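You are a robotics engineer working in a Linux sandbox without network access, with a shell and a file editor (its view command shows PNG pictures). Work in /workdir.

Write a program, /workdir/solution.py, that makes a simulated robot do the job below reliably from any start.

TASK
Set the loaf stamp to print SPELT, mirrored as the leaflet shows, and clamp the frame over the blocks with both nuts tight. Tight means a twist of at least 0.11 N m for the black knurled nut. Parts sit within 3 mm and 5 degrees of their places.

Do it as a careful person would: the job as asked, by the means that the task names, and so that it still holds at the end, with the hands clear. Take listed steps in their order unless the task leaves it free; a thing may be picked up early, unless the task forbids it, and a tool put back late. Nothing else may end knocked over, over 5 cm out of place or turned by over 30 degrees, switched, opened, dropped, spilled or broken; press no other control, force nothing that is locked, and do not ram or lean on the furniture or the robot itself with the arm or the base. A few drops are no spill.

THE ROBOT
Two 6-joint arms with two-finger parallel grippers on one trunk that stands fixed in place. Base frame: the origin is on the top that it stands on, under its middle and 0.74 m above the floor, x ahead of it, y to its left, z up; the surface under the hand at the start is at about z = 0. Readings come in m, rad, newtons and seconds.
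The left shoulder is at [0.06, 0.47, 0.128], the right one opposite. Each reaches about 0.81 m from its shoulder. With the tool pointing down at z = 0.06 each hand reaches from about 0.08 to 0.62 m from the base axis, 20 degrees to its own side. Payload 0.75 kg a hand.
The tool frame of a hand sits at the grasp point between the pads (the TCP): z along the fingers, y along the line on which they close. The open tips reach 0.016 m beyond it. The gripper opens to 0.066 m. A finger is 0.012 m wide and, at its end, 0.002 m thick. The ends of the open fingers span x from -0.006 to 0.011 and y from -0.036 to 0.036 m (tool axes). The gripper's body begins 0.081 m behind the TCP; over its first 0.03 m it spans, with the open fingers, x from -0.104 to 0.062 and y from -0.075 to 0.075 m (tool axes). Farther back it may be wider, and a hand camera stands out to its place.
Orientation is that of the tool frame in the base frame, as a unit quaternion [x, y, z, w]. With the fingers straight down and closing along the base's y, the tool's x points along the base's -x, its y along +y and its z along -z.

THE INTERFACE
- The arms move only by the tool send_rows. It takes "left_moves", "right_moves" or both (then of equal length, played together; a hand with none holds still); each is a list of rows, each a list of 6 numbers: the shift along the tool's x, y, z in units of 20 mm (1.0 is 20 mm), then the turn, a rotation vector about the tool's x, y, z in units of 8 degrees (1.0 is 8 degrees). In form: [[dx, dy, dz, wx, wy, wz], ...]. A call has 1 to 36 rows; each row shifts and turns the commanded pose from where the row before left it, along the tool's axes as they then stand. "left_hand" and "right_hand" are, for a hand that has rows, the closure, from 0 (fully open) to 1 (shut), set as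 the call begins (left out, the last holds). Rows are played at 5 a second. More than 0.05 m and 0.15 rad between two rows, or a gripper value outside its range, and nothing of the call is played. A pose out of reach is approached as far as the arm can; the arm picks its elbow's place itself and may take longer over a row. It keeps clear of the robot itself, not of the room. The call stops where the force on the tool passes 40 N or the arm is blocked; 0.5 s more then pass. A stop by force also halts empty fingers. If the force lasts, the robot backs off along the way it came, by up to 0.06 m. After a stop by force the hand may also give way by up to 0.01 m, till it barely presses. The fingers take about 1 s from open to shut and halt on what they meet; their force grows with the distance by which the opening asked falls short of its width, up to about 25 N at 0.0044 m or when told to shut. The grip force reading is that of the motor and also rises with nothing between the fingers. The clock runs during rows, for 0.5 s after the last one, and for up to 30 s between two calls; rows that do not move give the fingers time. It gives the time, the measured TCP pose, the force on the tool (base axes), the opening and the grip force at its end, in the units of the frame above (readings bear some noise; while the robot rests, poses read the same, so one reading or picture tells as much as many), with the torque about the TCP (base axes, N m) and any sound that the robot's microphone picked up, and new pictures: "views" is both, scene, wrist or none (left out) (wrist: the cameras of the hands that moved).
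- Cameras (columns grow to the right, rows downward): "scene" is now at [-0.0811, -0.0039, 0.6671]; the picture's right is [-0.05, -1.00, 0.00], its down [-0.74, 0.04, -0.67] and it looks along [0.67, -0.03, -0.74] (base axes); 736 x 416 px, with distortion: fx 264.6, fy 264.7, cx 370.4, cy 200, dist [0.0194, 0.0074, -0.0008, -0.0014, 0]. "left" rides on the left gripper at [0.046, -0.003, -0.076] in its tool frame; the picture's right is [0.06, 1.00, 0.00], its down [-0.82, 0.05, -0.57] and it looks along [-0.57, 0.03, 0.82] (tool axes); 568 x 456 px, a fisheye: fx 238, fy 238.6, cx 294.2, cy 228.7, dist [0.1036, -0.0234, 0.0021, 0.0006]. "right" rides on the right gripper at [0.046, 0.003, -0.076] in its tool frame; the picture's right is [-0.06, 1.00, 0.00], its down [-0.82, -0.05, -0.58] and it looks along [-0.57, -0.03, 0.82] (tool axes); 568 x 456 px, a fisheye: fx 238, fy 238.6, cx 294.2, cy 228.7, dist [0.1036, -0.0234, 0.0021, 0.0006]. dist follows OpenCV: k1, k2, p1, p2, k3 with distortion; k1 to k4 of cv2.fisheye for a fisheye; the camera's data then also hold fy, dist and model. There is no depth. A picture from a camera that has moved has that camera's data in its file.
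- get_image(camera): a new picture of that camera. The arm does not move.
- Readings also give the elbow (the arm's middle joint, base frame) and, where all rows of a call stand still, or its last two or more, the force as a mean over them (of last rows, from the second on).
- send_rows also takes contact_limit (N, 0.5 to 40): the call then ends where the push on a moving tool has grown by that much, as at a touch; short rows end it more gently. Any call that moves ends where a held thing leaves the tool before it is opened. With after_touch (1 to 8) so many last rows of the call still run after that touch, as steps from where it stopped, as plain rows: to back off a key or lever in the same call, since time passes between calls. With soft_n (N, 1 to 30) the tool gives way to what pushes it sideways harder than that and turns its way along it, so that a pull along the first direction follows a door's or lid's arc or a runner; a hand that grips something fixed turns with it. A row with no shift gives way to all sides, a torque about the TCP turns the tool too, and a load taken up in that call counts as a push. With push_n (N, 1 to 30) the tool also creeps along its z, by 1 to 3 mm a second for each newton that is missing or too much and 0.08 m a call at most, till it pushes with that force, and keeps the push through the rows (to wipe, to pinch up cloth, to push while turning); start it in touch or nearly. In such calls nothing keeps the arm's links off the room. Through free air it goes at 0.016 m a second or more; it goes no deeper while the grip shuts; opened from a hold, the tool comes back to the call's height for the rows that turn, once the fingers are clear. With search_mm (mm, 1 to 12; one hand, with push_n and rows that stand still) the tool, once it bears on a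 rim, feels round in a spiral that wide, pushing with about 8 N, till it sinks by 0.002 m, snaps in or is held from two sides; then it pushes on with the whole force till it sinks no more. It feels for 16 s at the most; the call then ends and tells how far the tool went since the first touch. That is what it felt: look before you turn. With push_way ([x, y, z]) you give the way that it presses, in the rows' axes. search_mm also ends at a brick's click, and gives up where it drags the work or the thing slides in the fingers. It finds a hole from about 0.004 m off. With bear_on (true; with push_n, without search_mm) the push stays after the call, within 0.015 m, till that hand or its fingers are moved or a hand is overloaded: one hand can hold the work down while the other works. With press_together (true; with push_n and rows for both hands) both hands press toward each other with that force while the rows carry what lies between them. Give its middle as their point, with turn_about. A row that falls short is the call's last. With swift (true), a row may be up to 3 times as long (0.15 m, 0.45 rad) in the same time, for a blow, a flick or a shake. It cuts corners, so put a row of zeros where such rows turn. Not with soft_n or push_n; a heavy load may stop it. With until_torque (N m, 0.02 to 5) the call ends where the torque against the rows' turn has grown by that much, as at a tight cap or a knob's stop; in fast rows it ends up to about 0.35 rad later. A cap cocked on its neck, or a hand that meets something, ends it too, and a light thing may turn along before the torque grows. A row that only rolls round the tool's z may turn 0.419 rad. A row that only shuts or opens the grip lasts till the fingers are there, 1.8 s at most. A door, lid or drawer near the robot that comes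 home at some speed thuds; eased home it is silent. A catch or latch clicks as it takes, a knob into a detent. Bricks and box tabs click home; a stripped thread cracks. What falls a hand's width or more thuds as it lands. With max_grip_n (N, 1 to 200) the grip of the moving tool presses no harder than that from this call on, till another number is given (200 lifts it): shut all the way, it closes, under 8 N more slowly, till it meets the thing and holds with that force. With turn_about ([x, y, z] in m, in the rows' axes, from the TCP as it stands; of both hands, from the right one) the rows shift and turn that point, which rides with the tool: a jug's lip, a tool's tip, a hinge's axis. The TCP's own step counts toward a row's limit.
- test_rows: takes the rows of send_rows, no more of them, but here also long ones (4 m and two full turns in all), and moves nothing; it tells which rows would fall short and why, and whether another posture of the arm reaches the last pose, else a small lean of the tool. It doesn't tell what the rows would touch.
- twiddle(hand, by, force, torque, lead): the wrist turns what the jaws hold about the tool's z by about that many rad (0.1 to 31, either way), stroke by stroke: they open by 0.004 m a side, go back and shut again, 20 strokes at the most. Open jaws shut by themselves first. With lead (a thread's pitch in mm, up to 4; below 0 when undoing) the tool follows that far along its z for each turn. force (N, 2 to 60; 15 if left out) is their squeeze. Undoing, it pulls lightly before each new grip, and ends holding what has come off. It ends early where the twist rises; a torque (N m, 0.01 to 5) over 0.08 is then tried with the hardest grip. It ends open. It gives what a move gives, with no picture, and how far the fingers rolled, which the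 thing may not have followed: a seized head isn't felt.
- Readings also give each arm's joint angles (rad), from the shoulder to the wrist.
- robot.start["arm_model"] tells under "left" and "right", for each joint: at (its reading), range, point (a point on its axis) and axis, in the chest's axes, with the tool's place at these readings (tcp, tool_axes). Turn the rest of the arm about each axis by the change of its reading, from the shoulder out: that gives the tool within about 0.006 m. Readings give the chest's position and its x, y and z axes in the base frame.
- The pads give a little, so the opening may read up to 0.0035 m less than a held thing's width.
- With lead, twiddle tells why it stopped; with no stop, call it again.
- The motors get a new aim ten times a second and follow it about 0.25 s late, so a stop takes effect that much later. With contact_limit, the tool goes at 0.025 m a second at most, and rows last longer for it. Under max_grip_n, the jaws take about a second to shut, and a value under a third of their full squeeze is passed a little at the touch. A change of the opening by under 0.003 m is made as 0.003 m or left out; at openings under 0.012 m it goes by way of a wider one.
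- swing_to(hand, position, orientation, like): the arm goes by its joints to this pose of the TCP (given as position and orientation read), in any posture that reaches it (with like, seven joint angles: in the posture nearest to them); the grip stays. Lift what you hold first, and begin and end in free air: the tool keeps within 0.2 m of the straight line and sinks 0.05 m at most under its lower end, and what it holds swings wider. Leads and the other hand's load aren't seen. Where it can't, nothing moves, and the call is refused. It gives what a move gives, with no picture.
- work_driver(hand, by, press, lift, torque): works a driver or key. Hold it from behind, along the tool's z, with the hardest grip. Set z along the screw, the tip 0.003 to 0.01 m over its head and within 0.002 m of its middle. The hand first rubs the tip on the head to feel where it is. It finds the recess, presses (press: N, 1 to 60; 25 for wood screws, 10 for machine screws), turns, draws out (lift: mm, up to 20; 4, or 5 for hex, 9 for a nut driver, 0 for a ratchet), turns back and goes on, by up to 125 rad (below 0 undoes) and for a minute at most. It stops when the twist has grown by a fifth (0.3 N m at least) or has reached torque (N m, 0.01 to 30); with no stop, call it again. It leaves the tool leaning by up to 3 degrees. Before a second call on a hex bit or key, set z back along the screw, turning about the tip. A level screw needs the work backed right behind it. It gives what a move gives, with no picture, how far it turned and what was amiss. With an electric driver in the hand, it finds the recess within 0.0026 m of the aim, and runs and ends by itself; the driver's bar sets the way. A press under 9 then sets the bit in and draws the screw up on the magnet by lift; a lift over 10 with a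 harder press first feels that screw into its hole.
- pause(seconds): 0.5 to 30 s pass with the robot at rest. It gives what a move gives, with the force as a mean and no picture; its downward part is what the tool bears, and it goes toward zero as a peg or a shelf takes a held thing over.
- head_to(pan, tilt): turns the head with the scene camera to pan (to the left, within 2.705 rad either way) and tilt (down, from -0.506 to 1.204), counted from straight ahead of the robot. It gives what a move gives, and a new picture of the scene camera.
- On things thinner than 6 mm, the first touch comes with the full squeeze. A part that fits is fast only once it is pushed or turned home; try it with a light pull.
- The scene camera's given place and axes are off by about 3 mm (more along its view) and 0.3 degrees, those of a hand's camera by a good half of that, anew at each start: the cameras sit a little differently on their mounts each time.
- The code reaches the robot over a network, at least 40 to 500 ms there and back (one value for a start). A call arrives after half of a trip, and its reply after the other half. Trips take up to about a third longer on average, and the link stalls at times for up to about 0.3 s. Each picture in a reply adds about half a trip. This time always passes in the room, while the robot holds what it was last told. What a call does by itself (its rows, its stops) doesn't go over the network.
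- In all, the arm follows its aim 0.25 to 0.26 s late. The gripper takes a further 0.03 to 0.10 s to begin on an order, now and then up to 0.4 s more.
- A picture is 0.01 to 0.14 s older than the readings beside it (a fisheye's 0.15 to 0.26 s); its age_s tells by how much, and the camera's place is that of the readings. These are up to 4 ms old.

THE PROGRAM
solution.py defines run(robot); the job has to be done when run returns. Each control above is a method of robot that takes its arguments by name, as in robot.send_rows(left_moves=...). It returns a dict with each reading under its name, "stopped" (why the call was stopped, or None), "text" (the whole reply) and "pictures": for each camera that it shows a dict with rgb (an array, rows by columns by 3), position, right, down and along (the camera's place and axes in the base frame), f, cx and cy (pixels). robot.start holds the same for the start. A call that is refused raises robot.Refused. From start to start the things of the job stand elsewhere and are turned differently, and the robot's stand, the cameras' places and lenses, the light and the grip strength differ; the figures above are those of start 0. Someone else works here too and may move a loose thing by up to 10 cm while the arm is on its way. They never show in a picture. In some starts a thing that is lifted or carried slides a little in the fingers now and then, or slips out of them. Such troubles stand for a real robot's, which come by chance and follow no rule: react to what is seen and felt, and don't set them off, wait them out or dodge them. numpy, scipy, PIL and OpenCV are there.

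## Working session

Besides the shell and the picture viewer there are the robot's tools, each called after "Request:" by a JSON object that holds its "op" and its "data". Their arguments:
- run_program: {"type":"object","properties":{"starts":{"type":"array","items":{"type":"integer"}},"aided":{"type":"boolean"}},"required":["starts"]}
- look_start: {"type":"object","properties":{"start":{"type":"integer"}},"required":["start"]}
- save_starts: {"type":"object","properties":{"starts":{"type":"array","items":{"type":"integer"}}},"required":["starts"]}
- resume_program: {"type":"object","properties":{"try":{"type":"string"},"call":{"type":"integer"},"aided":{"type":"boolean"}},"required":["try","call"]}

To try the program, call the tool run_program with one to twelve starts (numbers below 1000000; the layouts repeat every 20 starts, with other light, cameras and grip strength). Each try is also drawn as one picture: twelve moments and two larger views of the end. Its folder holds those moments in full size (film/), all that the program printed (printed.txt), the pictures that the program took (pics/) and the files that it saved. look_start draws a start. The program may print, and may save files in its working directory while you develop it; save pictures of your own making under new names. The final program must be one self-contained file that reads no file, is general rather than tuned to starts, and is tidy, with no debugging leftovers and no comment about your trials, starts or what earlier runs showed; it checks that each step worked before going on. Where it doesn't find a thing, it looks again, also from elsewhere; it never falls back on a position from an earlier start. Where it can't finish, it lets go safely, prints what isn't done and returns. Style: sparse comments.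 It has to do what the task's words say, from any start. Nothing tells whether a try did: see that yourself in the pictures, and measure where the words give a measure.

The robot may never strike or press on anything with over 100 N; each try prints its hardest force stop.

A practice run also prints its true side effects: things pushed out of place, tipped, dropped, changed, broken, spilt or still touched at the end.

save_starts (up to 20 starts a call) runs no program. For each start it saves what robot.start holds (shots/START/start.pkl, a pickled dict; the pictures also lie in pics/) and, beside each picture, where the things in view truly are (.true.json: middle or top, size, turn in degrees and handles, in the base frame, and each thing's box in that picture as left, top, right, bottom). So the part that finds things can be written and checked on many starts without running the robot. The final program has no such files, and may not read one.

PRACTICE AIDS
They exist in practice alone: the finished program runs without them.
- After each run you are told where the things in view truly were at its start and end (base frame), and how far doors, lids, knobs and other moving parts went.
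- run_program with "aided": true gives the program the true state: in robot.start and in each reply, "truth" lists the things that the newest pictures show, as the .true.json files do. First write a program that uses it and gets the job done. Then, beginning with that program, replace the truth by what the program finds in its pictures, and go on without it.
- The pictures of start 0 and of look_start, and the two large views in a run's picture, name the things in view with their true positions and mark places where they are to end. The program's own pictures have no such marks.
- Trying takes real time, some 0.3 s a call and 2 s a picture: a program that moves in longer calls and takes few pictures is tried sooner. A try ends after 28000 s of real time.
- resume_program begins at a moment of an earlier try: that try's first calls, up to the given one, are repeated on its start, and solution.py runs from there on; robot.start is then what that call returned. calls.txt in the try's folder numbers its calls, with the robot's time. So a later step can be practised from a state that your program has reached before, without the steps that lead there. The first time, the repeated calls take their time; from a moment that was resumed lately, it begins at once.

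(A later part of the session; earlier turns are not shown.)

```bash
cd /workdir; cat src/c_vision.py src/d_spot.py
```

```text
# ---------------------------------------------------------------- seeing

# Outline of a finger as its camera sees it: tool axes in mm, y counted from the pad.
FINGER_OUTLINE = np.array([[8, -1.5, 21], [-3.5, -1.5, 20], [-38, 7, -48], [-22, 6, -57], [-22, 6, -70],
                           [10, 8, -76], [24, 60, -70], [27, 40, -45], [26.5, 24, -42], [25, 18, -38]]) * MM


def camera_pose(picture):
    axes = np.array([picture['right'], picture['down'], picture['along']]).T
    return pose(picture['position'], Rotation.from_matrix(axes).as_matrix())


def sample(image, uv):
    flat = np.ascontiguousarray(uv.reshape(-1, uv.shape[-2], 2), np.float32)
    return cv2.remap(image, flat, None, cv2.INTER_LINEAR).reshape(uv.shape[:-1] + image.shape[2:])


class View:
    """A picture with its camera's pose; given their opening, a hand's own fingers are masked out."""

    def __init__(self, picture, camera, tool=None, width=None):
        self.picture, self.camera, self.tool = picture, camera, tool
        self.rgb = cv2.GaussianBlur(picture['rgb'].astype(np.float32), (0, 0), 0.6)
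        rows, columns = self.rgb.shape[:2]
        free = np.zeros((rows, columns), np.uint8)
        free[1:-1, 1:-1] = 1
        if tool is not None:
            free &= cv2.circle(np.zeros_like(free), (columns // 2, rows // 2), round(0.486 * columns), 1, -1)
        if width is not None:
            for side in (-1, 1):
                c = (FINGER_OUTLINE + EY * width / 2) * [1, side, 1]
                outline = np.vstack([np.linspace(a, b, 8) for a, b in zip(c, np.roll(c, -1, 0))])
                cv2.fillPoly(free, [self.project(apply(tool, outline)).round().astype(np.int32)], 0)
            body = grid([-21 * MM], np.linspace(-1, 1, 30) ** 3 * 0.3, -63 * MM)[:, 0]
            outline = np.vstack([self.project(apply(tool, body)), [[columns + 50, rows + 50], [-50, rows + 50]]])
            cv2.fillPoly(free, [outline.round().astype(np.int32)], 0)
            free = cv2.erode(free, np.ones((7, 7), np.uint8))
        self.free = free.astype(np.float32)

    def project(self, points):
        p, k = self.picture, self.picture['dist']
        x, y, z = np.moveaxis(apply(inv(self.camera), points), -1, 0)
        if p['model'] == 'fisheye':
            r = np.hypot(x, y) + 1e-12
            angle = np.minimum(np.arctan2(r, z), 1.8)
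            scale = angle * np.polyval([k[3], k[2], k[1], k[0], 1], angle ** 2) / r
            u, v = x * scale, y * scale
        else:
            x, y = x / np.maximum(z, 0.01), y / np.maximum(z, 0.01)
            r2 = x * x + y * y
            scale = np.polyval([k[4], k[1], k[0], 1], r2)
            u = x * scale + 2 * k[2] * x * y + k[3] * (r2 + 2 * x * x)
            v = y * scale + k[2] * (r2 + 2 * y * y) + 2 * k[3] * x * y
        return np.stack([p['f'] * u + p['cx'], p['fy'] * v + p['cy']], -1)

    def colours(self, points):
        """The colours at these points, and which of the points the picture shows."""
        uv = self.project(points)
        return sample(self.rgb, uv), sample(self.free, uv) > 0.99

    def unhidden(self, points, others):
        seen = np.ones(points.shape[:-1], bool)
        for other in others:
            back = inv(other.pose)
            local, eye = apply(back, points), apply(back, self.camera[:3, 3])
            for b in BOXES[other.kind]:
                seen &= ~hidden(local, eye, b, 1.2 * MM)
        return seen

    def find_edges(self, thing, reach, others=()):
        """Looks for each of the thing's edge points across its edge, this many pixels to both sides."""
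        e = thing.edges(apply(inv(thing.pose), self.camera[:3, 3]), reach < 4)
        points = apply(thing.pose, e[:, :3])
        uv = self.project(points)
        seen = (sample(self.free, uv) > 0.99) & self.unhidden(points, others)
        if not seen.any():
            return np.zeros((0, 9))
        e, uv = e[seen], uv[seen]
        along, toward = (self.project(apply(thing.pose, e[:, :3] + 1e-4 * e[:, i:i + 3])) - uv for i in (3, 6))
        along = unit(along)
        normal = along[:, ::-1] * [-1, 1]
        normal *= np.where((toward * normal).sum(1) < 0, -1, 1)[:, None]
        steps = np.arange(-reach - 1.5, reach + 1.6, 0.5)
        line = uv[:, None] + steps[:, None] * normal[:, None]
        rgb = sum(sample(self.rgb, line + o * along[:, None]) for o in (-1.2, 0, 1.2)) / 3
        free = sample(self.free, line) > 0.99
        rise, level, steps = rgb[:, 4:] - rgb[:, :-4], (rgb[:, 4:] + rgb[:, :-4]).mean(2) / 2 + 5, steps[2:-2]
        tint = rgb[..., 2].sum(1, keepdims=True) / (rgb[..., 0].sum(1, keepdims=True) + 1)
        rise = np.choose(e[:, 9:10].astype(int),
                         [rise.mean(2), rise[..., 2] - 0.85 * tint * rise[..., 0], norm(rise) / 1.7])
        peak = (rise[:, 1:-1] >= rise[:, :-2]) & (rise[:, 1:-1] > rise[:, 2:]) & free[:, 5:-1] & free[:, 1:-5]
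        strength = np.where(peak, (rise / level)[:, 1:-1], 0)
        n = np.arange(len(e))
        i = (strength * np.exp(-0.7 * (steps[1:-1] / reach) ** 2)).argmax(1)
        a, b, c = rise[n, i], rise[n, i + 1], rise[n, i + 2]
        offset = steps[i + 1] + np.clip(0.25 * (a - c) / np.minimum(a - 2 * b + c, -1e-6), -0.5, 0.5)
        trust = np.clip(strength[n, i] / (0.3 if thing.kind in ('stock', 'nut') and reach > 3 else 0.08) - 0.3, 0, 1)
        return np.c_[e[:, :3], uv + offset[:, None] * normal, normal, e[:, 10], trust]


def fit(thing, views, spread, reaches=(6, 4, 2.5, 2), others=()):
    """Fits the thing's edges to the views, its pose being known within spread (its own axes).

    Gives the thing at the fitted pose, the share of its edges that were found, and how many were in sight.
    """
    prior, stiffness = thing.pose, np.diag((0.5 / np.asarray(spread, float)) ** 2)
    for reach in reaches:
        found = [(v, v.find_edges(thing, reach, others)) for v in views]
        found = [(v, f) for v, f in found if len(f)]
        if not found:
            return thing, 0.0, 0
        weight, trust = np.vstack([f for _, f in found])[:, 7:].T
        for _ in range(3):
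            errors, slopes = [], []
            for v, f in found:
                uv = v.project(apply(thing.pose, f[None, :, :3] + np.vstack([[0, 0, 0], np.eye(3)])[:, None] * 1e-5))
                slope = ((uv[1:] - uv[0]) * f[:, 5:7]).sum(2).T / 1e-5
                errors.append(((f[:, 3:5] - uv[0]) * f[:, 5:7]).sum(1))
                slopes.append(np.c_[slope, np.cross(f[:, :3], slope)])
            error, slope = np.concatenate(errors), np.vstack(slopes)
            w = 0.25 * weight * trust / (1 + (error / max(0.7, 0.5 * reach - 0.5)) ** 2) ** 2
            step = np.linalg.solve(slope.T @ (slope * w[:, None]) + stiffness,
                                   slope.T @ (w * error) - stiffness @ twist(inv(prior) @ thing.pose))
            thing = thing.at(thing.pose @ pose(step[:3], step[3:]))
    return thing, (weight * trust * (np.abs(error) < 0.9)).sum() / weight.sum(), len(weight)


def spread(xy, z, tilt, yaw):
    return [xy * MM, xy * MM, z * MM, tilt * DEG, tilt * DEG, yaw * DEG]


def within(xy, x, y):
    return (np.abs(xy[..., 0]) < x) & (np.abs(xy[..., 1]) < y)


def outline_contrasts(kind, xy):
    """Pairs of where the thing is and where, right beside that, it is not."""
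    if kind == 'board':
        body = within(xy, 0.42, 0.17)
        return [(body & ~within(xy, 0.4, 0.15), within(xy, 0.44, 0.19) & ~body)]
    if kind == 'stock':
        body = within(xy, 0.141, 0.054)
        return [(body & ~within(xy, 0.12, 0.035), within(xy, 0.155, 0.066) & ~body)]
    if kind == 'frame':
        window, whole = within(xy, 0.0976, 0.0158), within(xy, 0.133, 0.027)
        return [(whole & ~window & half, beside & half) for half in (xy[..., 0] < 0, xy[..., 0] > 0)
                for beside in (window, within(xy, 0.143, 0.036) & ~whole)]
    body = within(xy - [0, 0.03, 0], 0.215, 0.02)
    return [(body, within(xy - [0, 0.022, 0], 0.24, 0.028) & ~body)]


def spot_outline(view, kind, middle, extent, turns, others=()):
    """The likeliest level place of a large thing within extent of middle, and its contrast there."""
    size, res = {'board': (0.5, 4 * MM), 'leaflet': (0.26, 3 * MM)}.get(kind, (0.17, 2 * MM))
    n = round(size / res)
    xs, ys = (m + res * np.arange(-n - round(e / res), n + round(e / res) + 1) for m, e in zip(middle, extent))
    level = grid(xs, ys, middle[2] + {'frame': FRAME_TOP, 'stock': -STOCK_HEIGHT / 2}.get(kind, 0))
    rgb, seen = view.colours(level)
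    seen &= view.unhidden(level, others)
    red, green, blue = np.moveaxis(np.log(rgb + 10), -1, 0)
    feature = {'board': blue, 'stock': red - 1.3 * green, 'frame': blue - red, 'leaflet': 2 * blue - red}[kind]
    feature = np.where(seen, feature, np.median(feature[seen])).astype(np.float32)
    cells, best = grid(*[res * np.arange(-n, n + 1)] * 2), (-np.inf, None)
    for turn in turns:
        scores = np.min([cv2.matchTemplate(feature, np.float32(a / a.sum() - b / b.sum()), cv2.TM_CCORR)
                         for a, b in outline_contrasts(kind, apply(spin(EZ, -turn), cells))], 0)
        _, score, _, (i, j) = cv2.minMaxLoc(scores)
        if score > best[0]:
            best = score, pose((xs[i + n], ys[j + n], middle[2]), EZ * turn)
    return Thing(kind, best[1]), best[0]


def triangle_contrast(view, stock):
    """Above zero where the white triangle lies on the side that the stock's pose says."""
    spots = grid(np.linspace(-2, 2, 3) * MM, np.array([-40, -38, -36, 36, 38, 40]) * MM)
    rgb, seen = view.colours(apply(stock.pose, spots))
    return np.log((rgb[:3, :, 2].mean() + 5) / (rgb[3:, :, 2].mean() + 5)) if seen.all() else 0.0


def disc(radius):
    return cv2.getStructuringElement(cv2.MORPH_ELLIPSE, (2 * radius + 1,) * 2)


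def ground_picture(view, z, reach=0.2):
    """The picture laid flat on a level at 1 mm a cell: the cells' places, colours, and which are seen."""
    cells = grid(*[c + np.arange(-reach, reach, MM) for c in view.camera[:2, 3]], z)
    rgb, seen = view.colours(cells)
    return cells, rgb, seen & (unit(view.camera[:3, 3] - cells)[..., 2] > 0.55)


def peaks(score, least, apart):
    at = np.argwhere((score > least) & (score >= cv2.dilate(score, disc(apart))))
    return sorted(at, key=lambda p: -score[tuple(p)])


def ink_of(glyph, xy):
    return np.clip(0.5 - stroke_distance(glyph, xy) / (1.5 * MM), 0, 1)


def centred(rows):
    return unit(rows - rows.mean(-1, keepdims=True))


GLYPH_MASK = disc(14) > 0
GLYPH_GUESSES = [(g, a * DEG) for g in GLYPHS for a in range(0, 360, 10)]
GLYPH_INKS = centred(np.float32([ink_of(g, apply(spin(EZ, -a), grid(*[np.arange(-14, 15) * MM] * 2)[GLYPH_MASK]))
                                 for g, a in GLYPH_GUESSES]))


def likeness(view, block):
    """How well the top of the block shows its glyph, up to 1."""
    cells = grid(np.arange(-9.5, 10) * MM, np.arange(-12.5, 13) * MM, GLYPH_Z)
    rgb, seen = view.colours(apply(block.pose, cells))
    if seen.mean() < 0.8:
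        return 0.0
    return -centred(rgb[seen, 0]) @ centred(ink_of(block.glyph, cells[seen]))


def spot_blocks(view, foot):
    """Blocks that show their glyph and stand at about this height, each with its likeness."""
    cells, rgb, seen = ground_picture(view, foot + GLYPH_Z)
    ink = 1 - (rgb[..., 0] + 3) / (cv2.morphologyEx(rgb[..., 0], cv2.MORPH_CLOSE, disc(5)) + 3)
    inside = cv2.erode(np.pad(seen[12:-12, 12:-12], 12).astype(np.uint8), disc(11))
    found = []
    for row, column in peaks(cv2.GaussianBlur(ink * (ink > 0.3) * seen, (0, 0), 6) * inside, 0.06, 10)[:30]:
        patches = np.lib.stride_tricks.sliding_window_view(ink[row - 22:row + 23, column - 22:column + 23], (29, 29))
        scores = centred(patches[:, :, GLYPH_MASK]) @ GLYPH_INKS.T
        best, tried = (0, None), []
        for k in np.argsort(-scores.max((0, 1)))[:12]:
            glyph, turn = GLYPH_GUESSES[k]
            if scores[..., k].max() < 0.55 or len(tried) == 2 or glyph in tried:
                continue
            tried.append(glyph)
            i, j = np.unravel_index(scores[..., k].argmax(), scores.shape[:2])
            block = Thing('block', pose(cells[row + i - 8, column + j - 8] - EZ * GLYPH_Z, EZ * turn), glyph)
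            block = fit(block, [view], spread(3, 2, 0.01, 8), (3, 2))[0]
            best = max(best, (likeness(view, block), block), key=lambda b: b[0])
        if best[0] > 0.72:
            found.append(best)
    return found


def spot_nuts(view, foot):
    """Nuts that lie at about this height, each with the share of its outline that shows."""
    cells, rgb, seen = ground_picture(view, foot + NUT_TOP / 2)
    red = np.log(rgb[..., 0] + 5)
    body, beside = np.pad(disc(10), 12), disc(22) - np.pad(disc(17), 5)
    inside = cv2.erode(np.pad(seen[8:-8, 8:-8], 8).astype(np.uint8), disc(14))
    contrast = cv2.filter2D(red, -1, np.float32(beside / beside.sum() - body / body.sum()))
    found = []
    for row, column in peaks(contrast * inside, 0.7, 15)[:6]:
        nut = Thing('nut', pose(cells[row, column] - EZ * NUT_TOP / 2))
        nut, share, _ = fit(nut, [view], spread(4, 2, 0.01, 0.01), (5, 3, 3))
        if share > 0.45 and is_black(view, nut):
            found.append((share, nut))
    return found


def is_black(view, nut):
    rgb, seen = view.colours(apply(nut.pose, ring(8 * MM, NUT_TOP, 24)[0]))
    if seen.mean() < 0.3:
        return False
    red, green, _ = np.percentile(rgb[seen], 70, 0)
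    return red < 1.35 * green + 3 and red < 0.5 * np.percentile(view.rgb[view.free > 0, 0], 80)
```

```bash
cd /workdir; cat src/e_arm.py; cat harness.py
```

```text
# ---------------------------------------------------------------- the arms

JOINTS = [0, 1, 3, 4, 5, 6]
FULL_OPENING = 66 * MM
WRIST_BACK = 0.2
PLANNED_REACH = 0.591
GREATEST_REACH = 0.602
TIP = np.array([2, 0, 17]) * MM
DOWN = spin(EY, np.pi)


class Lost(Trouble):
    """A thing is not where it was believed to be."""


class Arm:
    """Moves one hand by its joints, allowing for their friction and for the errors of their readings."""

    def __init__(self, robot, hand):
        self.robot, self.hand, self.side = robot, hand, 1 if hand == 'left' else -1
        model = robot.start['arm_model'][hand]
        self.axes = unit(np.array(model['axis'])[JOINTS])
        self.points = np.array(model['point'])[JOINTS] + robot.start['chest position']
        self.zero, self.limits = np.array(model['at'])[JOINTS], np.array(model['range'])[JOINTS]
        self.end = pose(np.add(model['tcp'], robot.start['chest position']),
                        Rotation.from_matrix(np.transpose(model['tool_axes'])).as_matrix())
        self.mount = inv(self.read_pose(robot.start)) @ camera_pose(robot.start['pictures'][hand])
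        self.errors = np.zeros(15)  # joint readings, place of the shoulder, seat of the camera
        self.bias, self.drag = np.zeros(6), np.zeros(6)
        self.sightings, self.held, self.command = [], None, None
        self.note(robot.start)

    def chain(self, q):
        """The tool's pose by the model, and how it moves with each joint."""
        m, axes, points = np.eye(4), [], []
        for axis, point, angle in zip(self.axes, self.points, q - self.zero):
            axes.append(m[:3, :3] @ axis)
            points.append(apply(m, point))
            r = cv2.Rodrigues(axis * angle)[0]
            m = m @ pose(point - r @ point, r)
        m = m @ self.end
        return m, np.c_[np.cross(axes, m[:3, 3] - points), axes].T

    def tool(self, q=None, errors=None):
        errors = self.errors if errors is None else errors
        return shift(*errors[6:9]) @ self.chain((self.q if q is None else q) + errors[:6])[0]

    def camera(self, q, errors):
        return self.tool(q, errors) @ pose(errors[9:12], errors[12:]) @ self.mount

    def joints_for(self, goal, near=None, reach=GREATEST_REACH):
        """The joint readings at which the tool truly has this pose, or None."""
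        goal = shift(*-self.errors[6:9]) @ goal
        if not 0.17 < norm(apply(goal, -EZ * WRIST_BACK) - self.points[1]) < reach:
            return None
        q = (self.zero if near is None else near) + self.errors[:6]
        for _ in range(25):
            m, slopes = self.chain(q)
            roll = yaw_of(inv(m) @ goal)
            q[5] += roll * np.sign(slopes[3:, 5] @ m[:3, 2])
            error = np.r_[goal[:3, 3] - m[:3, 3], rotvec(goal @ inv(m @ spin(EZ, roll)))]
            if norm(error) < 2e-6:
                q -= self.errors[:6]
                if near is None:
                    q[5] = (q[5] + np.pi) % (2 * np.pi) - np.pi
                room = np.minimum(q - self.limits[:, 0], self.limits[:, 1] - q).min()
                return q if room > (0.1 if reach < GREATEST_REACH else 0.01) and q[4] > 0.2 else None
            step = np.linalg.solve(slopes, error)
            q += step * min(1, 0.4 / np.abs(step).max())
        return None

    def reaches(self, goal):
        return self.joints_for(goal, reach=PLANNED_REACH) is not None

    def read_pose(self, reply):
        return pose(reply[self.hand + '_position'], Rotation.from_quat(reply[self.hand + '_orientation']).as_matrix())

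    def note(self, reply):
        """Takes in a reply; the pose reading is finer than the joint readings and sharpens them."""
        self.reply, self.width = reply, reply[self.hand + '_width']
        q = np.array(reply[self.hand + '_joint angles'])[JOINTS]
        (m, slopes), read = self.chain(q), self.read_pose(reply)
        weights = np.repeat([6, 1], 3)
        error = np.r_[read[:3, 3] - m[:3, 3], rotvec(read @ inv(m))] * weights
        self.q = q + np.linalg.lstsq(np.vstack([slopes * weights[:, None], np.eye(6)]),
                                     np.r_[error, np.zeros(6)], rcond=None)[0]

    def lead(self, q, way):
        """By how much the command must lead the joints to move them this way (0 leaves them at rest)."""
        lever = norm((apply(self.chain(q)[0], -EZ * WRIST_BACK) - self.points[1])[:2])
        sag = np.array([0, 4.5 - 65 * lever, -4, 0, 0, 0]) * 1e-3
        friction = np.array([2, 6.5 + 29 * lever, 6.8, 3, 3, 3]) * 1e-3
        return sag + self.bias + way * (friction + self.drag)

    def take_command(self):
        """Makes the commanded pose a known one, as is needed at first and after a stop."""
        m = self.chain(self.q + self.lead(self.q, 0))[0]
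        self.note(self.robot.swing_to(hand=self.hand, position=m[:3, 3].tolist(),
                                      orientation=Rotation.from_matrix(m[:3, :3]).as_quat().tolist(),
                                      like=list(self.reply[self.hand + '_joint angles'])))
        self.command = m

    def send(self, commands, picture=False, **options):
        if self.command is None:
            self.take_command()
        rows = []
        for goal in commands:
            step = twist(inv(self.command) @ goal)
            for left in range(int(max(norm(step[:3]) / 0.047, norm(step[3:]) / 0.145)) + 1, 0, -1):
                step = twist(inv(self.command) @ goal) / left
                rows.append((step / np.repeat([0.02, 8 * DEG], 3)).tolist())
                self.command = self.command @ pose(step[:3], step[3:])
        while rows:
            batch, rows = rows[:36], rows[36:]
            if picture and not rows:
                options['views'] = 'wrist'
            self.note(self.robot.send_rows(**{self.hand + '_moves': batch}, **options))
            if self.reply['stopped'] or 'out of reach' in self.reply['text']:
                self.command = None
                raise Trouble('the %s arm stopped: %s' % (self.hand, self.reply['stopped'] or 'out of reach'))

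    def line(self, start, goal, speed):
        """Joint readings along a straight way of the tool."""
        end = self.joints_for(goal, start if norm(rotvec(inv(self.tool(start)) @ goal)) < 0.1 else None)
        if end is None:
            raise Trouble('a place is out of the %s arm\'s reach' % self.hand)
        a, b = self.tool(start)[:3, 3], goal[:3, 3]
        turn = max(norm(rotvec(inv(self.tool(start)) @ goal)), abs(end - start)[5] - abs(end - start)[0])
        count, path = int(max(norm(b - a) / speed, turn / 0.13)) + 1, []
        for t in np.arange(1, count) / count:
            q = start + (end - start) * t
            on_line = self.joints_for(pose(a + (b - a) * t, self.tool(q)[:3, :3]), q)
            path.append(q if on_line is None else on_line)
        return path + [end]

    def move(self, *goals, speed=0.03, free=True, picture=False, **options):
        """Takes the tool through the goals; moves through free air also teach the joints' friction."""
        commands, q, way = [], self.q, np.zeros(6)
        for goal in goals:
            start, path = q, self.line(q, goal, speed)
            moving = np.abs(np.array(path) - start).max(0) > 4e-4
            for point in path + path[-1:]:
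                way = np.where(np.abs(point - q) > 1e-5, np.sign(point - q), way) * moving
                commands.append(self.chain(point + self.lead(point, way))[0])
                q = point
        self.send(commands + commands[-1:] * 2 + [self.chain(q + self.lead(q, 0))[0]], picture, **options)
        short = np.clip(q - self.q, -0.02, 0.02) * np.abs(way)
        dbg('move', self, q, way, free)  #dbg
        if free:
            self.bias += 0.45 * short
            self.drag = np.clip(self.drag + 0.2 * short * way, -0.004, 0.01)
        return self.view() if picture else None

    def miss(self, goal, point=TIP):
        return apply(self.tool(), point) - apply(goal, point)

    def settle(self, goal, within=0.5 * MM, height=1.5 * MM, speed=0.015):
        """Moves to the goal and goes on correcting till the fingertips are there."""
        for _ in range(6):
            miss = self.miss(goal)
            if norm(miss[:2]) < within and abs(miss[2]) < height and norm(rotvec(inv(goal) @ self.tool())) < 8 * within:
                return
            self.move(goal, speed=speed)

    def fingers(self, opening, rows=4):
        if self.command is None:
            self.take_command()
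        self.send([self.command] * rows, **{self.hand + '_hand': float(np.clip(1 - opening / FULL_OPENING, 0, 1))})

    def view(self):
        picture = (self.reply['pictures'] or self.robot.get_image(camera=self.hand)['pictures'])[self.hand]
        return View(picture, self.camera(self.q, self.errors), self.tool(), self.width)

    def learn(self, view, seen, true):
        """Refits the arm's errors to one more picture in which a thing of known pose was seen."""
        self.sightings.append((self.q, inv(view.camera) @ seen, true))
        expected = np.r_[[0.012] * 3, [0.06] * 3, [0.012] * 3, [0.0025] * 3, [0.004] * 3]

        def misfit(errors):
            return np.concatenate([errors / expected] + [
                twist(inv(true) @ self.camera(q, errors) @ seen) / spread(0.3, 0.5, 0.2, 0.12)
                for q, seen, true in self.sightings])

        self.errors = least_squares(misfit, self.errors, x_scale=expected, loss='soft_l1', f_scale=2).x
        dbg('learn', self, misfit(self.errors)[15:])  #dbg


def hand_points(opening):
    """Points over the fingers and the gripper's body, each with the room that it should keep."""
    rows = []
    for h in np.r_[0:40:4, 40:70:8] * MM:
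        for x in np.linspace(-4 * MM - 0.5 * h, 8 * MM + 0.3 * h, 5):
            for y in (opening / 2, opening / 2 + 2 * MM + 0.37 * h):
                rows += [(x, side * y, TIP[2] - h, 0.5 * MM + 0.08 * h) for side in (-1, 1)]
    for z in (-0.081, -0.14):
        rows += [(*p, 8 * MM) for p in grid(np.linspace(-0.104, 0.062, 10), np.linspace(-0.075, 0.075, 9), z).reshape(-1, 3)]
    rows += [(x, y, -0.068, 5 * MM) for x in (0.03, 0.046, 0.062) for y in (-0.015, 0, 0.015)]
    return np.array(rows)

import sys, pickle, time, traceback, os, copy
import numpy as np, cv2
import core as c
np.set_printoptions(precision=1,suppress=True,linewidth=200)
S=dict(n=0,truth={},moves=[],quiet=set())
class Rec:
    def __init__(s,robot):
        s._r=robot; s.start=robot.start; s.Refused=robot.Refused; s.log=[]; s._truth(robot.start)
    def _truth(s,r):
        if r.get('truth'):
            for nm in {t['name'] for t in r['truth']}: S['truth'][nm]=[t for t in r['truth'] if t['name']==nm]
    def __getattr__(s,name):
        def call(**kw):
            S['n']+=1
            try: r=getattr(s._r,name)(**kw)
            except s.Refused as e:
                s.log.append((name,kw,('refused',str(e)))); raise
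            s.log.append((name,kw,r)); s._truth(r); S['t']=r.get('t'); return r
        return call
class Replay:
    class Refused(Exception): pass
    def __init__(s,f): s.start,s.log=pickle.load(open(f,'rb')); s.i=0
    def __getattr__(s,name):
        def call(**kw):
            if s.i>=len(s.log): raise SystemExit('end of log')
            n,k,r=s.log[s.i]; s.i+=1
            if n!=name: raise SystemExit('diverged at %d: %s vs %s'%(s.i,n,name))
            if isinstance(r,tuple): raise s.Refused(r[1])
            return r
        return call
OUT=[]
def P(*a):
    line='[%d] '%S['n']+' '.join(str(x) for x in a); OUT.append(line)
def vs_truth(t,job=None):
    key={'block':'block','nut':'nut','frame':'frame','stock':'stock'}[t.kind]
    T=[x for nm,l in S['truth'].items() if key in nm for x in l]
    if not T: return ''
    m=c.apply(t.pose,c.EZ*{'block':.0187,'nut':.0065,'frame':.004,'stock':.026-c.STOCK_HEIGHT}[t.kind])
    x=min(T,key=lambda x:np.linalg.norm(x['centre']-m))
    return '%s d%s yaw %.1f tilt %.1f/%s'%(x['name'][:10],(m-x['centre'])*1e3,(c.yaw_of(t.pose)/c.DEG-x['yaw']+90)%180-90,c.tilt_of(t.pose)/c.DEG,x['tilt'])
def tw(m): t=c.twist(m); return '%s%s'%(t[:3]*1e3,t[3:]/c.DEG)
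def overlay(view,things,name):
    k=2; im=cv2.resize((255*(view.picture['rgb']/255.)**.7).astype(np.uint8),None,fx=k,fy=k,interpolation=cv2.INTER_CUBIC)[...,::-1].copy()
    for t,oth in things:
        f=view.find_edges(t,2,oth)
        if not len(f): continue
        uv=view.project(c.apply(t.pose,f[:,:3])); e=((f[:,3:5]-uv)*f[:,5:7]).sum(1)
        for p,ee,w in zip((uv+.5)*k-.5,e,f[:,8]): cv2.circle(im,(int(p[0]*16),int(p[1]*16)),20,(0,255,0) if abs(ee)<.9 and w>.3 else (0,0,255),-1,cv2.LINE_AA,4)
    os.makedirs('ov',exist_ok=True); cv2.imwrite('ov/%03d_%s.jpg'%(S['n'],name),cv2.rotate(im,cv2.ROTATE_180))
def oth(job,t): return [x for x in job.things(t) if x.kind not in('board','leaflet') and (x.kind!=t.kind or c.gap(x.pose,t.pose)>.015)]
def dbg(what,*a):
    if what=='move':
        arm,q,way,free=a; S['moves'].append((S['n'],arm.hand,q,arm.q,way,free,arm.bias.copy(),arm.drag.copy(),(arm.tool()[:3,3]-arm.tool(q)[:3,3])*1e3,arm.held.kind if arm.held else None))
    elif what=='learn':
        arm,m=a; P('learn',arm.hand,arm.errors*1e3,'max misfit %.1f'%abs(m).max())
    elif what=='stock':
        job,view,st,share,n=a; P('  stock %.2f %d'%(share,n),tw(c.inv(job.stock.pose)@st.pose),vs_truth(st))
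        if S.get('ov') or share<.6: overlay(view,[(st,oth(job,st))],'stock')
    elif what=='frame': P('frame %.2f'%a[2],vs_truth(a[1]))
    elif what=='see':
        job,view,t,share,good=a; P('  see',t.kind,t.glyph,'%.2f'%share,'like %.2f'%c.likeness(view,t) if t.glyph else '',good,vs_truth(t))
        if S.get('ov') or not good: overlay(view,[(t,oth(job,t))],'see')
    elif what=='grip':
        job,arm,t,tool=a; P('  grip w %.1f'%(arm.width*1e3),'miss',arm.miss(tool)*1e3)
    elif what=='plan':
        job,t,arm,g,place,final=a; P('PLAN',t.kind,t.glyph,'at',(t.pose[:3,3]*1e3).round(),arm.hand,'turn',g.turn,'lean',g.lean,'cost %.1f'%g.cost,'to',(place[:3,3]*1e3).round(),'final' if final else 'RELAY')
    elif what=='held':
        job,view,h,t,share=a; P('  held %.2f'%share,'like %.2f'%c.likeness(view,t) if t.glyph else '',tw(c.inv(h.pose)@t.pose),vs_truth(t))
        if S.get('ov') or share<.6: overlay(view,[(t,oth(job,t))],'held')
    elif what=='hover':
        job,arm,tool=a; P('  hover',tw(c.inv(tool@arm.held.pose)@arm.tool()@arm.held.pose),'F',arm.reply[arm.hand+'_contact_force'])
    elif what=='seated':
        job,k,seen,goal=a; P('  SEATED',k,tw(c.inv(job.stock.pose@goal)@seen.pose) if seen else None)
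    elif what=='survey':
        for t in a[0].loose: P('found',t.kind,t.glyph,'%.2f'%getattr(t,'score',0),vs_truth(t))
    elif what=='checkpoint':
        job,name=a; r=job.robot; job.robot=None
        for x in job.arms: x.robot=None
        pickle.dump(job,open('job_%s.pkl'%name,'wb')); job.robot=r
        for x in job.arms: x.robot=r
        P('checkpoint',name); S.setdefault('marks',[]).append((name,S['n']))
    else: P(what,*a)
c.dbg=dbg
c.print=lambda *a:(P('PRINT',*a),print(*a))
def restore(f,robot):
    job=pickle.load(open(f,'rb')); job.robot=robot
    for x in job.arms: x.robot=robot; x.note(robot.start)
    return job
def drive(robot,fn=None,ov=False):
    rec=Rec(robot); t0=time.process_time(); S['ov']=ov
    try: (fn or c.run)(rec)
    except Exception: P(traceback.format_exc()); print(traceback.format_exc()[-400:])
    finally:
        open('log.txt','w').write('\n'.join(OUT)+'\n'); pickle.dump(S['moves'],open('moves.pkl','wb'))
        if not isinstance(robot,Replay): pickle.dump((robot.start,rec.log),open('rec.pkl','wb'))
        print('calls',S['n'],'t',S.get('t'),'cpu %.0f'%(time.process_time()-t0),S.get('marks',''))
if __name__=='__main__':
    r=Replay(os.path.abspath(sys.argv[1])+'/rec.pkl'); os.makedirs('/workdir/replay',exist_ok=True); os.chdir('/workdir/replay'); drive(r,ov=len(sys.argv)>2)
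```

```bash
cd /workdir; cat src/f_job.py
```

```text
# ---------------------------------------------------------------- the job

CARRY_HEIGHT = 85 * MM


class Grip:
    """One way to hold a thing: the tool's pose in the thing's axes."""

    def __init__(self, width, height, turn, lean, past=0.0, along=0.0, cost=0.0):
        self.width, self.turn, self.lean = width * MM, turn, lean
        self.opening = min(self.width + 10 * MM, FULL_OPENING)
        self.points = hand_points(self.opening)
        self.tool = (shift(along * MM, 0, height * MM) @ spin(EZ, turn * DEG) @ spin(EY, -lean * DEG) @ DOWN
                     @ shift(*EZ * past * MM - TIP))
        self.cost = cost + abs(lean) / 10


GRIPS = {
    'block': [Grip(24 if turn % 180 else 30, 23, turn, lean, past, cost=0.2 * (7 - past))
              for turn in (0, 180, 90, 270) for lean in (0, 10, 20, -15, 30, -30, 45, -45, 55, -55) for past in (7, 1)],
    'frame': [Grip(54, 1.7 + 5 * np.sin(abs(lean) * DEG), turn, lean, along=along, cost=abs(along) / 8)
              for turn in (0, 180) for lean in (0, 10, 15, 20, 25, 30, 35, -15) for along in (0, -12, 12, -30, 30)],
    'nut': [Grip(26, 4 + 3 * np.sin(abs(lean) * DEG), turn, lean)
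            for turn in range(0, 360, 30) for lean in (0, 15, -15, 30)],
}


def raised(tool, height=CARRY_HEIGHT + 37 * MM):
    return shift(z=max(height - tool[2, 3], 0.02)) @ tool


class Job:
    def __init__(self, robot):
        self.robot = robot
        self.arms = [Arm(robot, 'left'), Arm(robot, 'right')]
        self.board = self.leaflet = self.stock = self.frame = None
        self.loose, self.seated = [], {}
        self.parked = set()

    # ---- what stands where

    def pocket(self, k, turned=False):
        return self.stock.pose @ shift(k * PITCH, 0, -POCKET_DEPTH) @ spin(EZ, np.pi * turned)

    def things(self, but=None):
        fitted = [thing.at(self.stock.pose @ thing.pose) for thing in self.seated.values()]
        return [t for t in [self.board, self.leaflet, self.stock] + self.loose + fitted if t and t is not but]

    def room(self, tool, points, but=None):
        """How much room the hand keeps from everything, beyond what it should."""
        world = apply(tool, points[:, :3])
        near = [t for t in self.things(but) if t.kind not in ('block', 'nut') or gap(t.pose, tool) < 0.2]
        return (np.min([world[:, 2]] + [t.distance(world) for t in near], 0) - points[:, 3]).min()

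    # ---- getting about

    def travel(self, arm, goal, picture=False):
        """Takes the hand up, across and down to the goal, with the other arm out of the way."""
        for other in self.arms:
            if other is not arm:
                self.park(other)
        self.parked.discard(arm)
        return self.cross(arm, goal, picture)

    def cross(self, arm, goal, picture=False):
        here, way = arm.tool(), []
        if gap(here, goal) > 0.012 or norm(rotvec(inv(here) @ goal)) > 0.2:
            for end in (here, goal):
                lifts = [shift(z=z) @ end for z in np.arange(CARRY_HEIGHT + 0.037 - end[2, 3], 0.008, -0.008)]
                way += [m for m in lifts if arm.joints_for(m) is not None][:1]
        return arm.move(*way, goal, picture=picture)

    def park(self, arm):
        if arm not in self.parked:
            self.cross(arm, shift(0.25, 0.38 * arm.side, 0.19) @ DOWN)
            self.parked.add(arm)

    def look(self, arm, point, distance, yaw=0.0, lean=0.0):
        """A picture of the point from the hand's camera, leaning as far as is needed; None if out of reach."""
        away = unit((point - arm.points[1]) * [1, 1, 0])
        for more in np.arange(0, 45, 5) * DEG:
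            tool = (shift(*point) @ spin(np.cross(away, EZ), more) @ spin(EZ, yaw) @ spin(EY, -lean) @ DOWN
                    @ shift(-0.035, 0, -distance))
            if arm.reaches(tool) and self.room(tool, hand_points(FULL_OPENING)) > 5 * MM and tool[2, 3] > 0.1:
                return self.travel(arm, tool, picture=True)
        return None

    # ---- finding things

    def scene(self, tilt=0.95, pan=0.0):
        for arm in self.arms:
            self.park(arm)
        picture = self.robot.head_to(pan=pan, tilt=tilt)['pictures']['scene']
        return View(picture, camera_pose(picture))

    def find_furniture(self):
        for pan, tilt in ((0, 0.95), (0.25, 0.85), (-0.25, 0.85)):
            view = self.scene(tilt, pan)
            board, contrast = spot_outline(view, 'board', (0.38, 0, BOARD_TOP), (0.15, 0.3),
                                           np.arange(-116, -63, 2) * DEG)
            if contrast > 0.2:
                self.board = fit(board, [view], spread(10, 0.01, 0.01, 2), (3, 2, 2))[0]
                middle = apply(self.board.pose, [0, 0.18, -BOARD_TOP])
                leaflet, contrast = spot_outline(view, 'leaflet', middle, (0.08, 0.45),
                                                 yaw_of(self.board.pose) + np.arange(-21, 22, 3) * DEG)
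                if contrast > 0.3:
                    self.leaflet = leaflet.at(leaflet.pose @ spin(EX, -28 * DEG))
                if self.find_stock(view):
                    return view
        raise Trouble('the board and the stock are not in sight')

    def find_stock(self, view):
        stock, contrast = spot_outline(view, 'stock', apply(self.board.pose, EZ * STOCK_HEIGHT), (0.16, 0.3),
                                       np.arange(-180, 0, 3) * DEG)
        stock = fit(stock, [view], spread(10, 0.01, 0.01, 3), (4, 4, 2))[0]
        mark = triangle_contrast(view, stock)
        if contrast < 0.15 or abs(mark) < 0.25:
            return False
        self.stock = stock.at(stock.pose @ spin(EZ, np.pi * (mark < 0)))
        return True

    def see_stock(self, view, others=(), wobble=0.0):
        """Fits the stock in a hand's picture whose direction may be off by wobble; None if it isn't there."""
        others = [t for t in self.things(self.stock) + list(others) if t.kind not in ('board', 'leaflet')]
        turns = itertools.product((0, -wobble, wobble), repeat=2) if wobble else [(0, 0)]
        starts = [view.camera @ pose(turn=(a, b, 0)) @ inv(view.camera) @ self.stock.pose for a, b in turns]
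        loose, reaches = (spread(20, 10, 5, 6), (16, 12, 8, 5, 3, 2, 2)) if wobble else (spread(6, 2, 0.7, 2), (7, 4, 3, 2, 2))
        stock, share, count = max(
            (fit(self.stock.at(start), [view], loose, reaches, others) for start in starts), key=lambda f: f[1])
        dbg('stock', self, view, stock, share, count)  #dbg
        return stock if share > 0.5 and count > 40 else None

    def calibrate(self, arm):
        """Learns the arm's errors from pictures of the stock taken in different postures."""
        row = self.stock.pose[:3, 0] * np.sign(self.stock.pose[1, 0]) * arm.side
        inward = np.arctan2(-row[1], -row[0])
        across = inward + arm.side * np.pi / 2
        for out, distance, yaw, lean in ((0.08, 0.12, across, 0), (0.08, 0.1, across, 30), (0.11, 0.11, inward, 30),
                                         (0.04, 0.07, inward, 0), (0.06, 0.08, across + arm.side * 1.3, 0),
                                         (0.12, 0.08, across, -10), (0.09, 0.09, (inward + across) / 2, 15)):
            view = self.look(arm, self.stock.pose[:3, 3] + row * out, distance, yaw, lean * DEG)
            stock = view and self.see_stock(view, wobble=3.5 * DEG / (1 + len(arm.sightings)))
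            if stock:
                arm.learn(view, stock.pose, self.stock.pose)
            if len(arm.sightings) == 5:
                return
        if len(arm.sightings) < 2:
            raise Trouble('the %s hand cannot make out the stock' % arm.hand)

    def remember(self, thing, score):
        thing.score = score
        rivals = [t for t in self.loose if t.kind != 'frame' and gap(t.pose, thing.pose) < 18 * MM]
        if all(t.score < score for t in rivals):
            self.loose = [t for t in self.loose if t not in rivals] + [thing]

    def survey(self, arm, stagger=0.0):
        """Looks over the arm's half of the board for blocks and nuts."""
        for ahead in np.array([-0.07, 0.04, 0.15]) + stagger:
            point = apply(self.board.pose, [-arm.side * (0.28 - stagger), ahead, 0.03])
            view = self.look(arm, point, 0.115, yaw_of(self.board.pose) + np.pi / 2, 10 * DEG)
            for score, thing in view and spot_blocks(view, BOARD_TOP) + spot_nuts(view, BOARD_TOP) or []:
                self.remember(thing, score)

    def find_frame(self, view):
        frame, contrast = spot_outline(view, 'frame', self.board.pose[:3, 3], (0.22, 0.38),
                                       np.arange(0, 180, 3) * DEG, [t for t in (self.leaflet, self.stock) if t])
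        dbg('frame', self, frame, contrast)  #dbg
        if contrast > 0.04:
            self.loose = [t for t in self.loose if t.kind != 'frame'] + [frame]

    # ---- taking and putting

    def effort(self, arm, grip, place, thing):
        """What it costs to hold the thing at this place with this grip; None if it can't be done."""
        tool = place @ grip.tool
        if tool[2, 2] > -0.45 or abs(tool[2, 1]) > 0.5:
            return None
        if not (arm.reaches(tool) and arm.reaches(raised(tool, CARRY_HEIGHT + 0.025))):
            return None
        room = self.room(tool, grip.points, thing)
        return None if room < -4 * MM else max(0, -room) / MM * 2.5

    def free_spots(self, thing, near):
        radius = 0.14 if thing.kind == 'frame' else 0.045
        cells = apply(self.board.pose, grid(np.arange(-0.36, 0.37, 0.02), np.arange(-0.135, 0.14, 0.02)).reshape(-1, 3))
        room = np.min([t.distance(cells + EZ * 5 * MM) for t in self.things(thing) if t is not self.board], 0)
        cells = cells[room > radius]
        return cells[np.argsort(norm(cells[:, :2] - near))]

    def plan(self, thing, goals, fits):
        """The arm, grip and place for the next move: one of the goals, or a spot on the way there."""
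        def options(places, grips):
            every = [(self.effort(arm, grip, place, thing), arm, grip, place)
                     for arm in self.arms for grip in grips for place in places]
            return sorted([(e + grip.cost, arm, grip, place) for e, arm, grip, place in every if e is not None],
                          key=lambda o: o[0])

        takes = options([thing.pose], GRIPS[thing.kind])
        puts = options(goals, [g for g in GRIPS[thing.kind] if fits(g)])
        direct = [(a + b - grip.cost + self.preference(grip, place), arm, grip, place) for a, arm, grip, _ in takes
                  for b, other, same, place in puts if other is arm and same is grip]
        best = min(direct, key=lambda o: o[0], default=None)
        if not puts or not takes:
            raise Trouble('the %s cannot be reached' % thing.kind)
        if best and best[0] < takes[0][0] + puts[0][0] + 2.8:
            return best[1:] + (True,)
        _, last_arm, last_grip, goal = puts[0]
        for _, arm, grip, _ in takes[:40]:
            near = (0.25, 0) if arm is not last_arm else (0.25, 0.1 * arm.side + goal[1, 3] / 2)
            for spot in self.free_spots(thing, near)[:12:2]:
                for turn in np.array([0, 180, 90, -90, 45, -45, 135, -135]) * DEG:
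                    place = pose(spot, EZ * (yaw_of(goal) + turn))
                    if self.effort(arm, grip, place, thing) == 0 and self.effort(last_arm, last_grip, place, thing) == 0:
                        return arm, grip, place, False
        if best:
            return best[1:] + (True,)
        raise Trouble('there is no way to bring the %s to its place' % thing.kind)

    def preference(self, grip, place):
        """A little is added where the camera would look away from the middle of the stock."""
        tool = place @ grip.tool
        return 0.3 * (tool[:2, 0] @ (self.stock.pose[:2, 3] - tool[:2, 3]) > 0)

    def see(self, thing, view, leeway=1.0):
        """Fits a thing where it is believed to lie; None if it isn't there."""
        others = [t for t in self.things() if t.kind not in ('board', 'leaflet')
                  and (t.kind != thing.kind or gap(t.pose, thing.pose) > 15 * MM)]
        if thing.kind == 'block':
            seen, share, _ = fit(thing, [view], spread(6, 3, 3, 8), (7, 4, 3, 2, 2), others)
            good = likeness(view, seen) > 0.75
        elif thing.kind == 'nut':
            seen, share, _ = fit(thing, [view], spread(8, 1, 0.01, 0.01), (10, 6, 4, 4), others)
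            good = share > 0.5 and is_black(view, seen)
        else:
            seen, share, _ = fit(thing, [view], spread(10, 2, 0.3, 3), (20, 12, 8, 4, 2, 2), others)
            good = share > 0.5
        dbg('see', self, view, seen, share, good)  #dbg
        return seen if good else None

    def take(self, arm, thing, grip):
        """Looks at the thing from close above, grips it and lifts it."""
        view = self.travel(arm, shift(z=0.055) @ thing.pose @ grip.tool, picture=True)
        seen = self.see(thing, view)
        if not seen:
            self.loose.remove(thing)
            raise Lost('the %s is not where it was' % thing.kind)
        moved = gap(seen.pose, thing.pose)
        thing.pose = levelled(seen.pose) if tilt_of(seen.pose) < 5 * DEG else seen.pose
        if moved > 0.01:
            raise Trouble('the %s has moved' % thing.kind)
        tool = thing.pose @ grip.tool
        arm.move(shift(z=0.024) @ tool, **{arm.hand + '_hand': 1 - grip.opening / FULL_OPENING})
        arm.settle(shift(z=0.024) @ tool, 1.5 * MM, 4 * MM)
        arm.move(tool, speed=0.012)
        arm.settle(tool, 1.2 * MM, 1.5 * MM)
        arm.fingers(0)
        dbg('grip', self, arm, thing, tool)  #dbg
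        if not -4 * MM < arm.width - grip.width < 2 * MM:
            self.let_go(arm, grip.opening)
            raise Trouble('the fingers missed the %s' % thing.kind)
        self.loose.remove(thing)
        arm.held = thing.at(inv(arm.tool()) @ thing.pose)
        arm.held.pose[1, 3] -= arm.held.middle()[1]
        arm.grip = grip

    def let_go(self, arm, opening, picture=False):
        arm.fingers(opening)
        arm.held = None
        return arm.move(shift(z=0.035) @ arm.tool(), speed=0.015, picture=picture)

    def check_hold(self, arm):
        if arm.width < arm.grip.width - 8 * MM:
            thing, arm.held = arm.held, None
            raise Lost('the %s slipped from the fingers' % thing.kind)

    def put_down(self, arm, place):
        thing, tool = arm.held, place @ inv(arm.held.pose)
        self.travel(arm, shift(z=0.012) @ tool)
        self.check_hold(arm)
        arm.move(shift(z=-1.5 * MM) @ tool, speed=0.006, free=False)
        self.let_go(arm, arm.grip.opening)
        self.remember(thing.at(place), 1.0)

    def fetch(self, find, goals, fits):
        """Gets the thing into a hand that can put it at one of the goals; gives the arm and the goal."""
        for _ in range(4):
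            thing = find()
            arm, grip, place, final = self.plan(thing, goals(), fits)
            dbg('plan', self, thing, arm, grip, place, final)  #dbg
            self.take(arm, thing, grip)
            if final:
                return arm, inv(self.stock.pose) @ place
            self.put_down(arm, place)
        raise Trouble('the %s could not be brought within reach' % thing.kind)

    def see_held(self, arm, view):
        """Measures how the thing lies in the fingers."""
        held, view = arm.held.at(view.tool @ arm.held.pose), View(view.picture, view.camera, view.tool)
        seen, share, _ = fit(held, [view], np.r_[[3 * MM, 0.7 * MM, 3 * MM], np.array([1, 3, 1]) * DEG], (8, 5, 3, 2, 2),
                             [t for t in self.things() if t.kind == 'block'])
        dbg('held', self, view, held, seen, share)  #dbg
        if likeness(view, seen) < 0.6:
            raise Trouble('the block in the hand is not made out')
        arm.held = seen.at(inv(view.tool) @ seen.pose)
        return seen

    def aim(self, arm, view, goal):
        """Measures the held thing and the stock in one picture; gives the tool's pose that joins them."""
        self.check_hold(arm)
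        stock = self.see_stock(view, [self.see_held(arm, view)])
        if not stock:
            raise Trouble('the stock is not where it was')
        self.stock.pose = levelled(stock.pose, self.stock.pose[2, 3])
        return stock.pose @ goal @ inv(arm.held.pose)

    # ---- the steps

    def find_block(self, glyph, near):
        blocks = [t for t in self.loose if t.glyph == glyph]
        if not blocks:
            raise Lost('the %s block is not in sight' % glyph)
        return min(blocks, key=lambda t: gap(t.pose, near))

    def set_block(self, k, glyph):
        arm, goal = self.fetch(lambda: self.find_block(glyph, self.pocket(k)),
                               lambda: [self.pocket(k, turned) for turned in range(1 + (glyph == 'S'))],
                               lambda grip: grip.turn % 180 == 0 and 0 <= grip.lean <= 30)
        tool = self.stock.pose @ goal @ inv(arm.held.pose)
        view = self.travel(arm, shift(z=POCKET_DEPTH + 0.034) @ tool, picture=True)
        tool = self.aim(arm, view, goal)
        arm.settle(shift(z=POCKET_DEPTH + 0.03) @ tool, 1.2 * MM, 5 * MM)
        view = arm.move(shift(z=POCKET_DEPTH + 4 * MM) @ tool, speed=0.012, picture=True)
        tool = self.aim(arm, view, goal)
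        arm.settle(shift(z=POCKET_DEPTH + 3 * MM) @ tool)
        dbg('hover', self, arm, tool)  #dbg
        arm.move(shift(z=-2 * MM) @ tool, speed=0.004, free=False)
        dbg('hover', self, arm, tool)  #dbg
        block = arm.held
        view = self.let_go(arm, arm.grip.opening, picture=True)
        self.seated[k] = block.at(goal)
        seen = self.see(block.at(self.stock.pose @ goal), view)
        dbg('seated', self, k, seen, goal)  #dbg

    def work(self):
        view = self.find_furniture()
        self.find_frame(view)
        for arm in self.arms:
            self.calibrate(arm)
            self.survey(arm)
        dbg('survey', self)  #dbg
        for k, glyph in SETTING:
            self.set_block(k, glyph)
        dbg('checkpoint', self, 'blocks')  #dbg


def run(robot):
    Job(robot).work()
```

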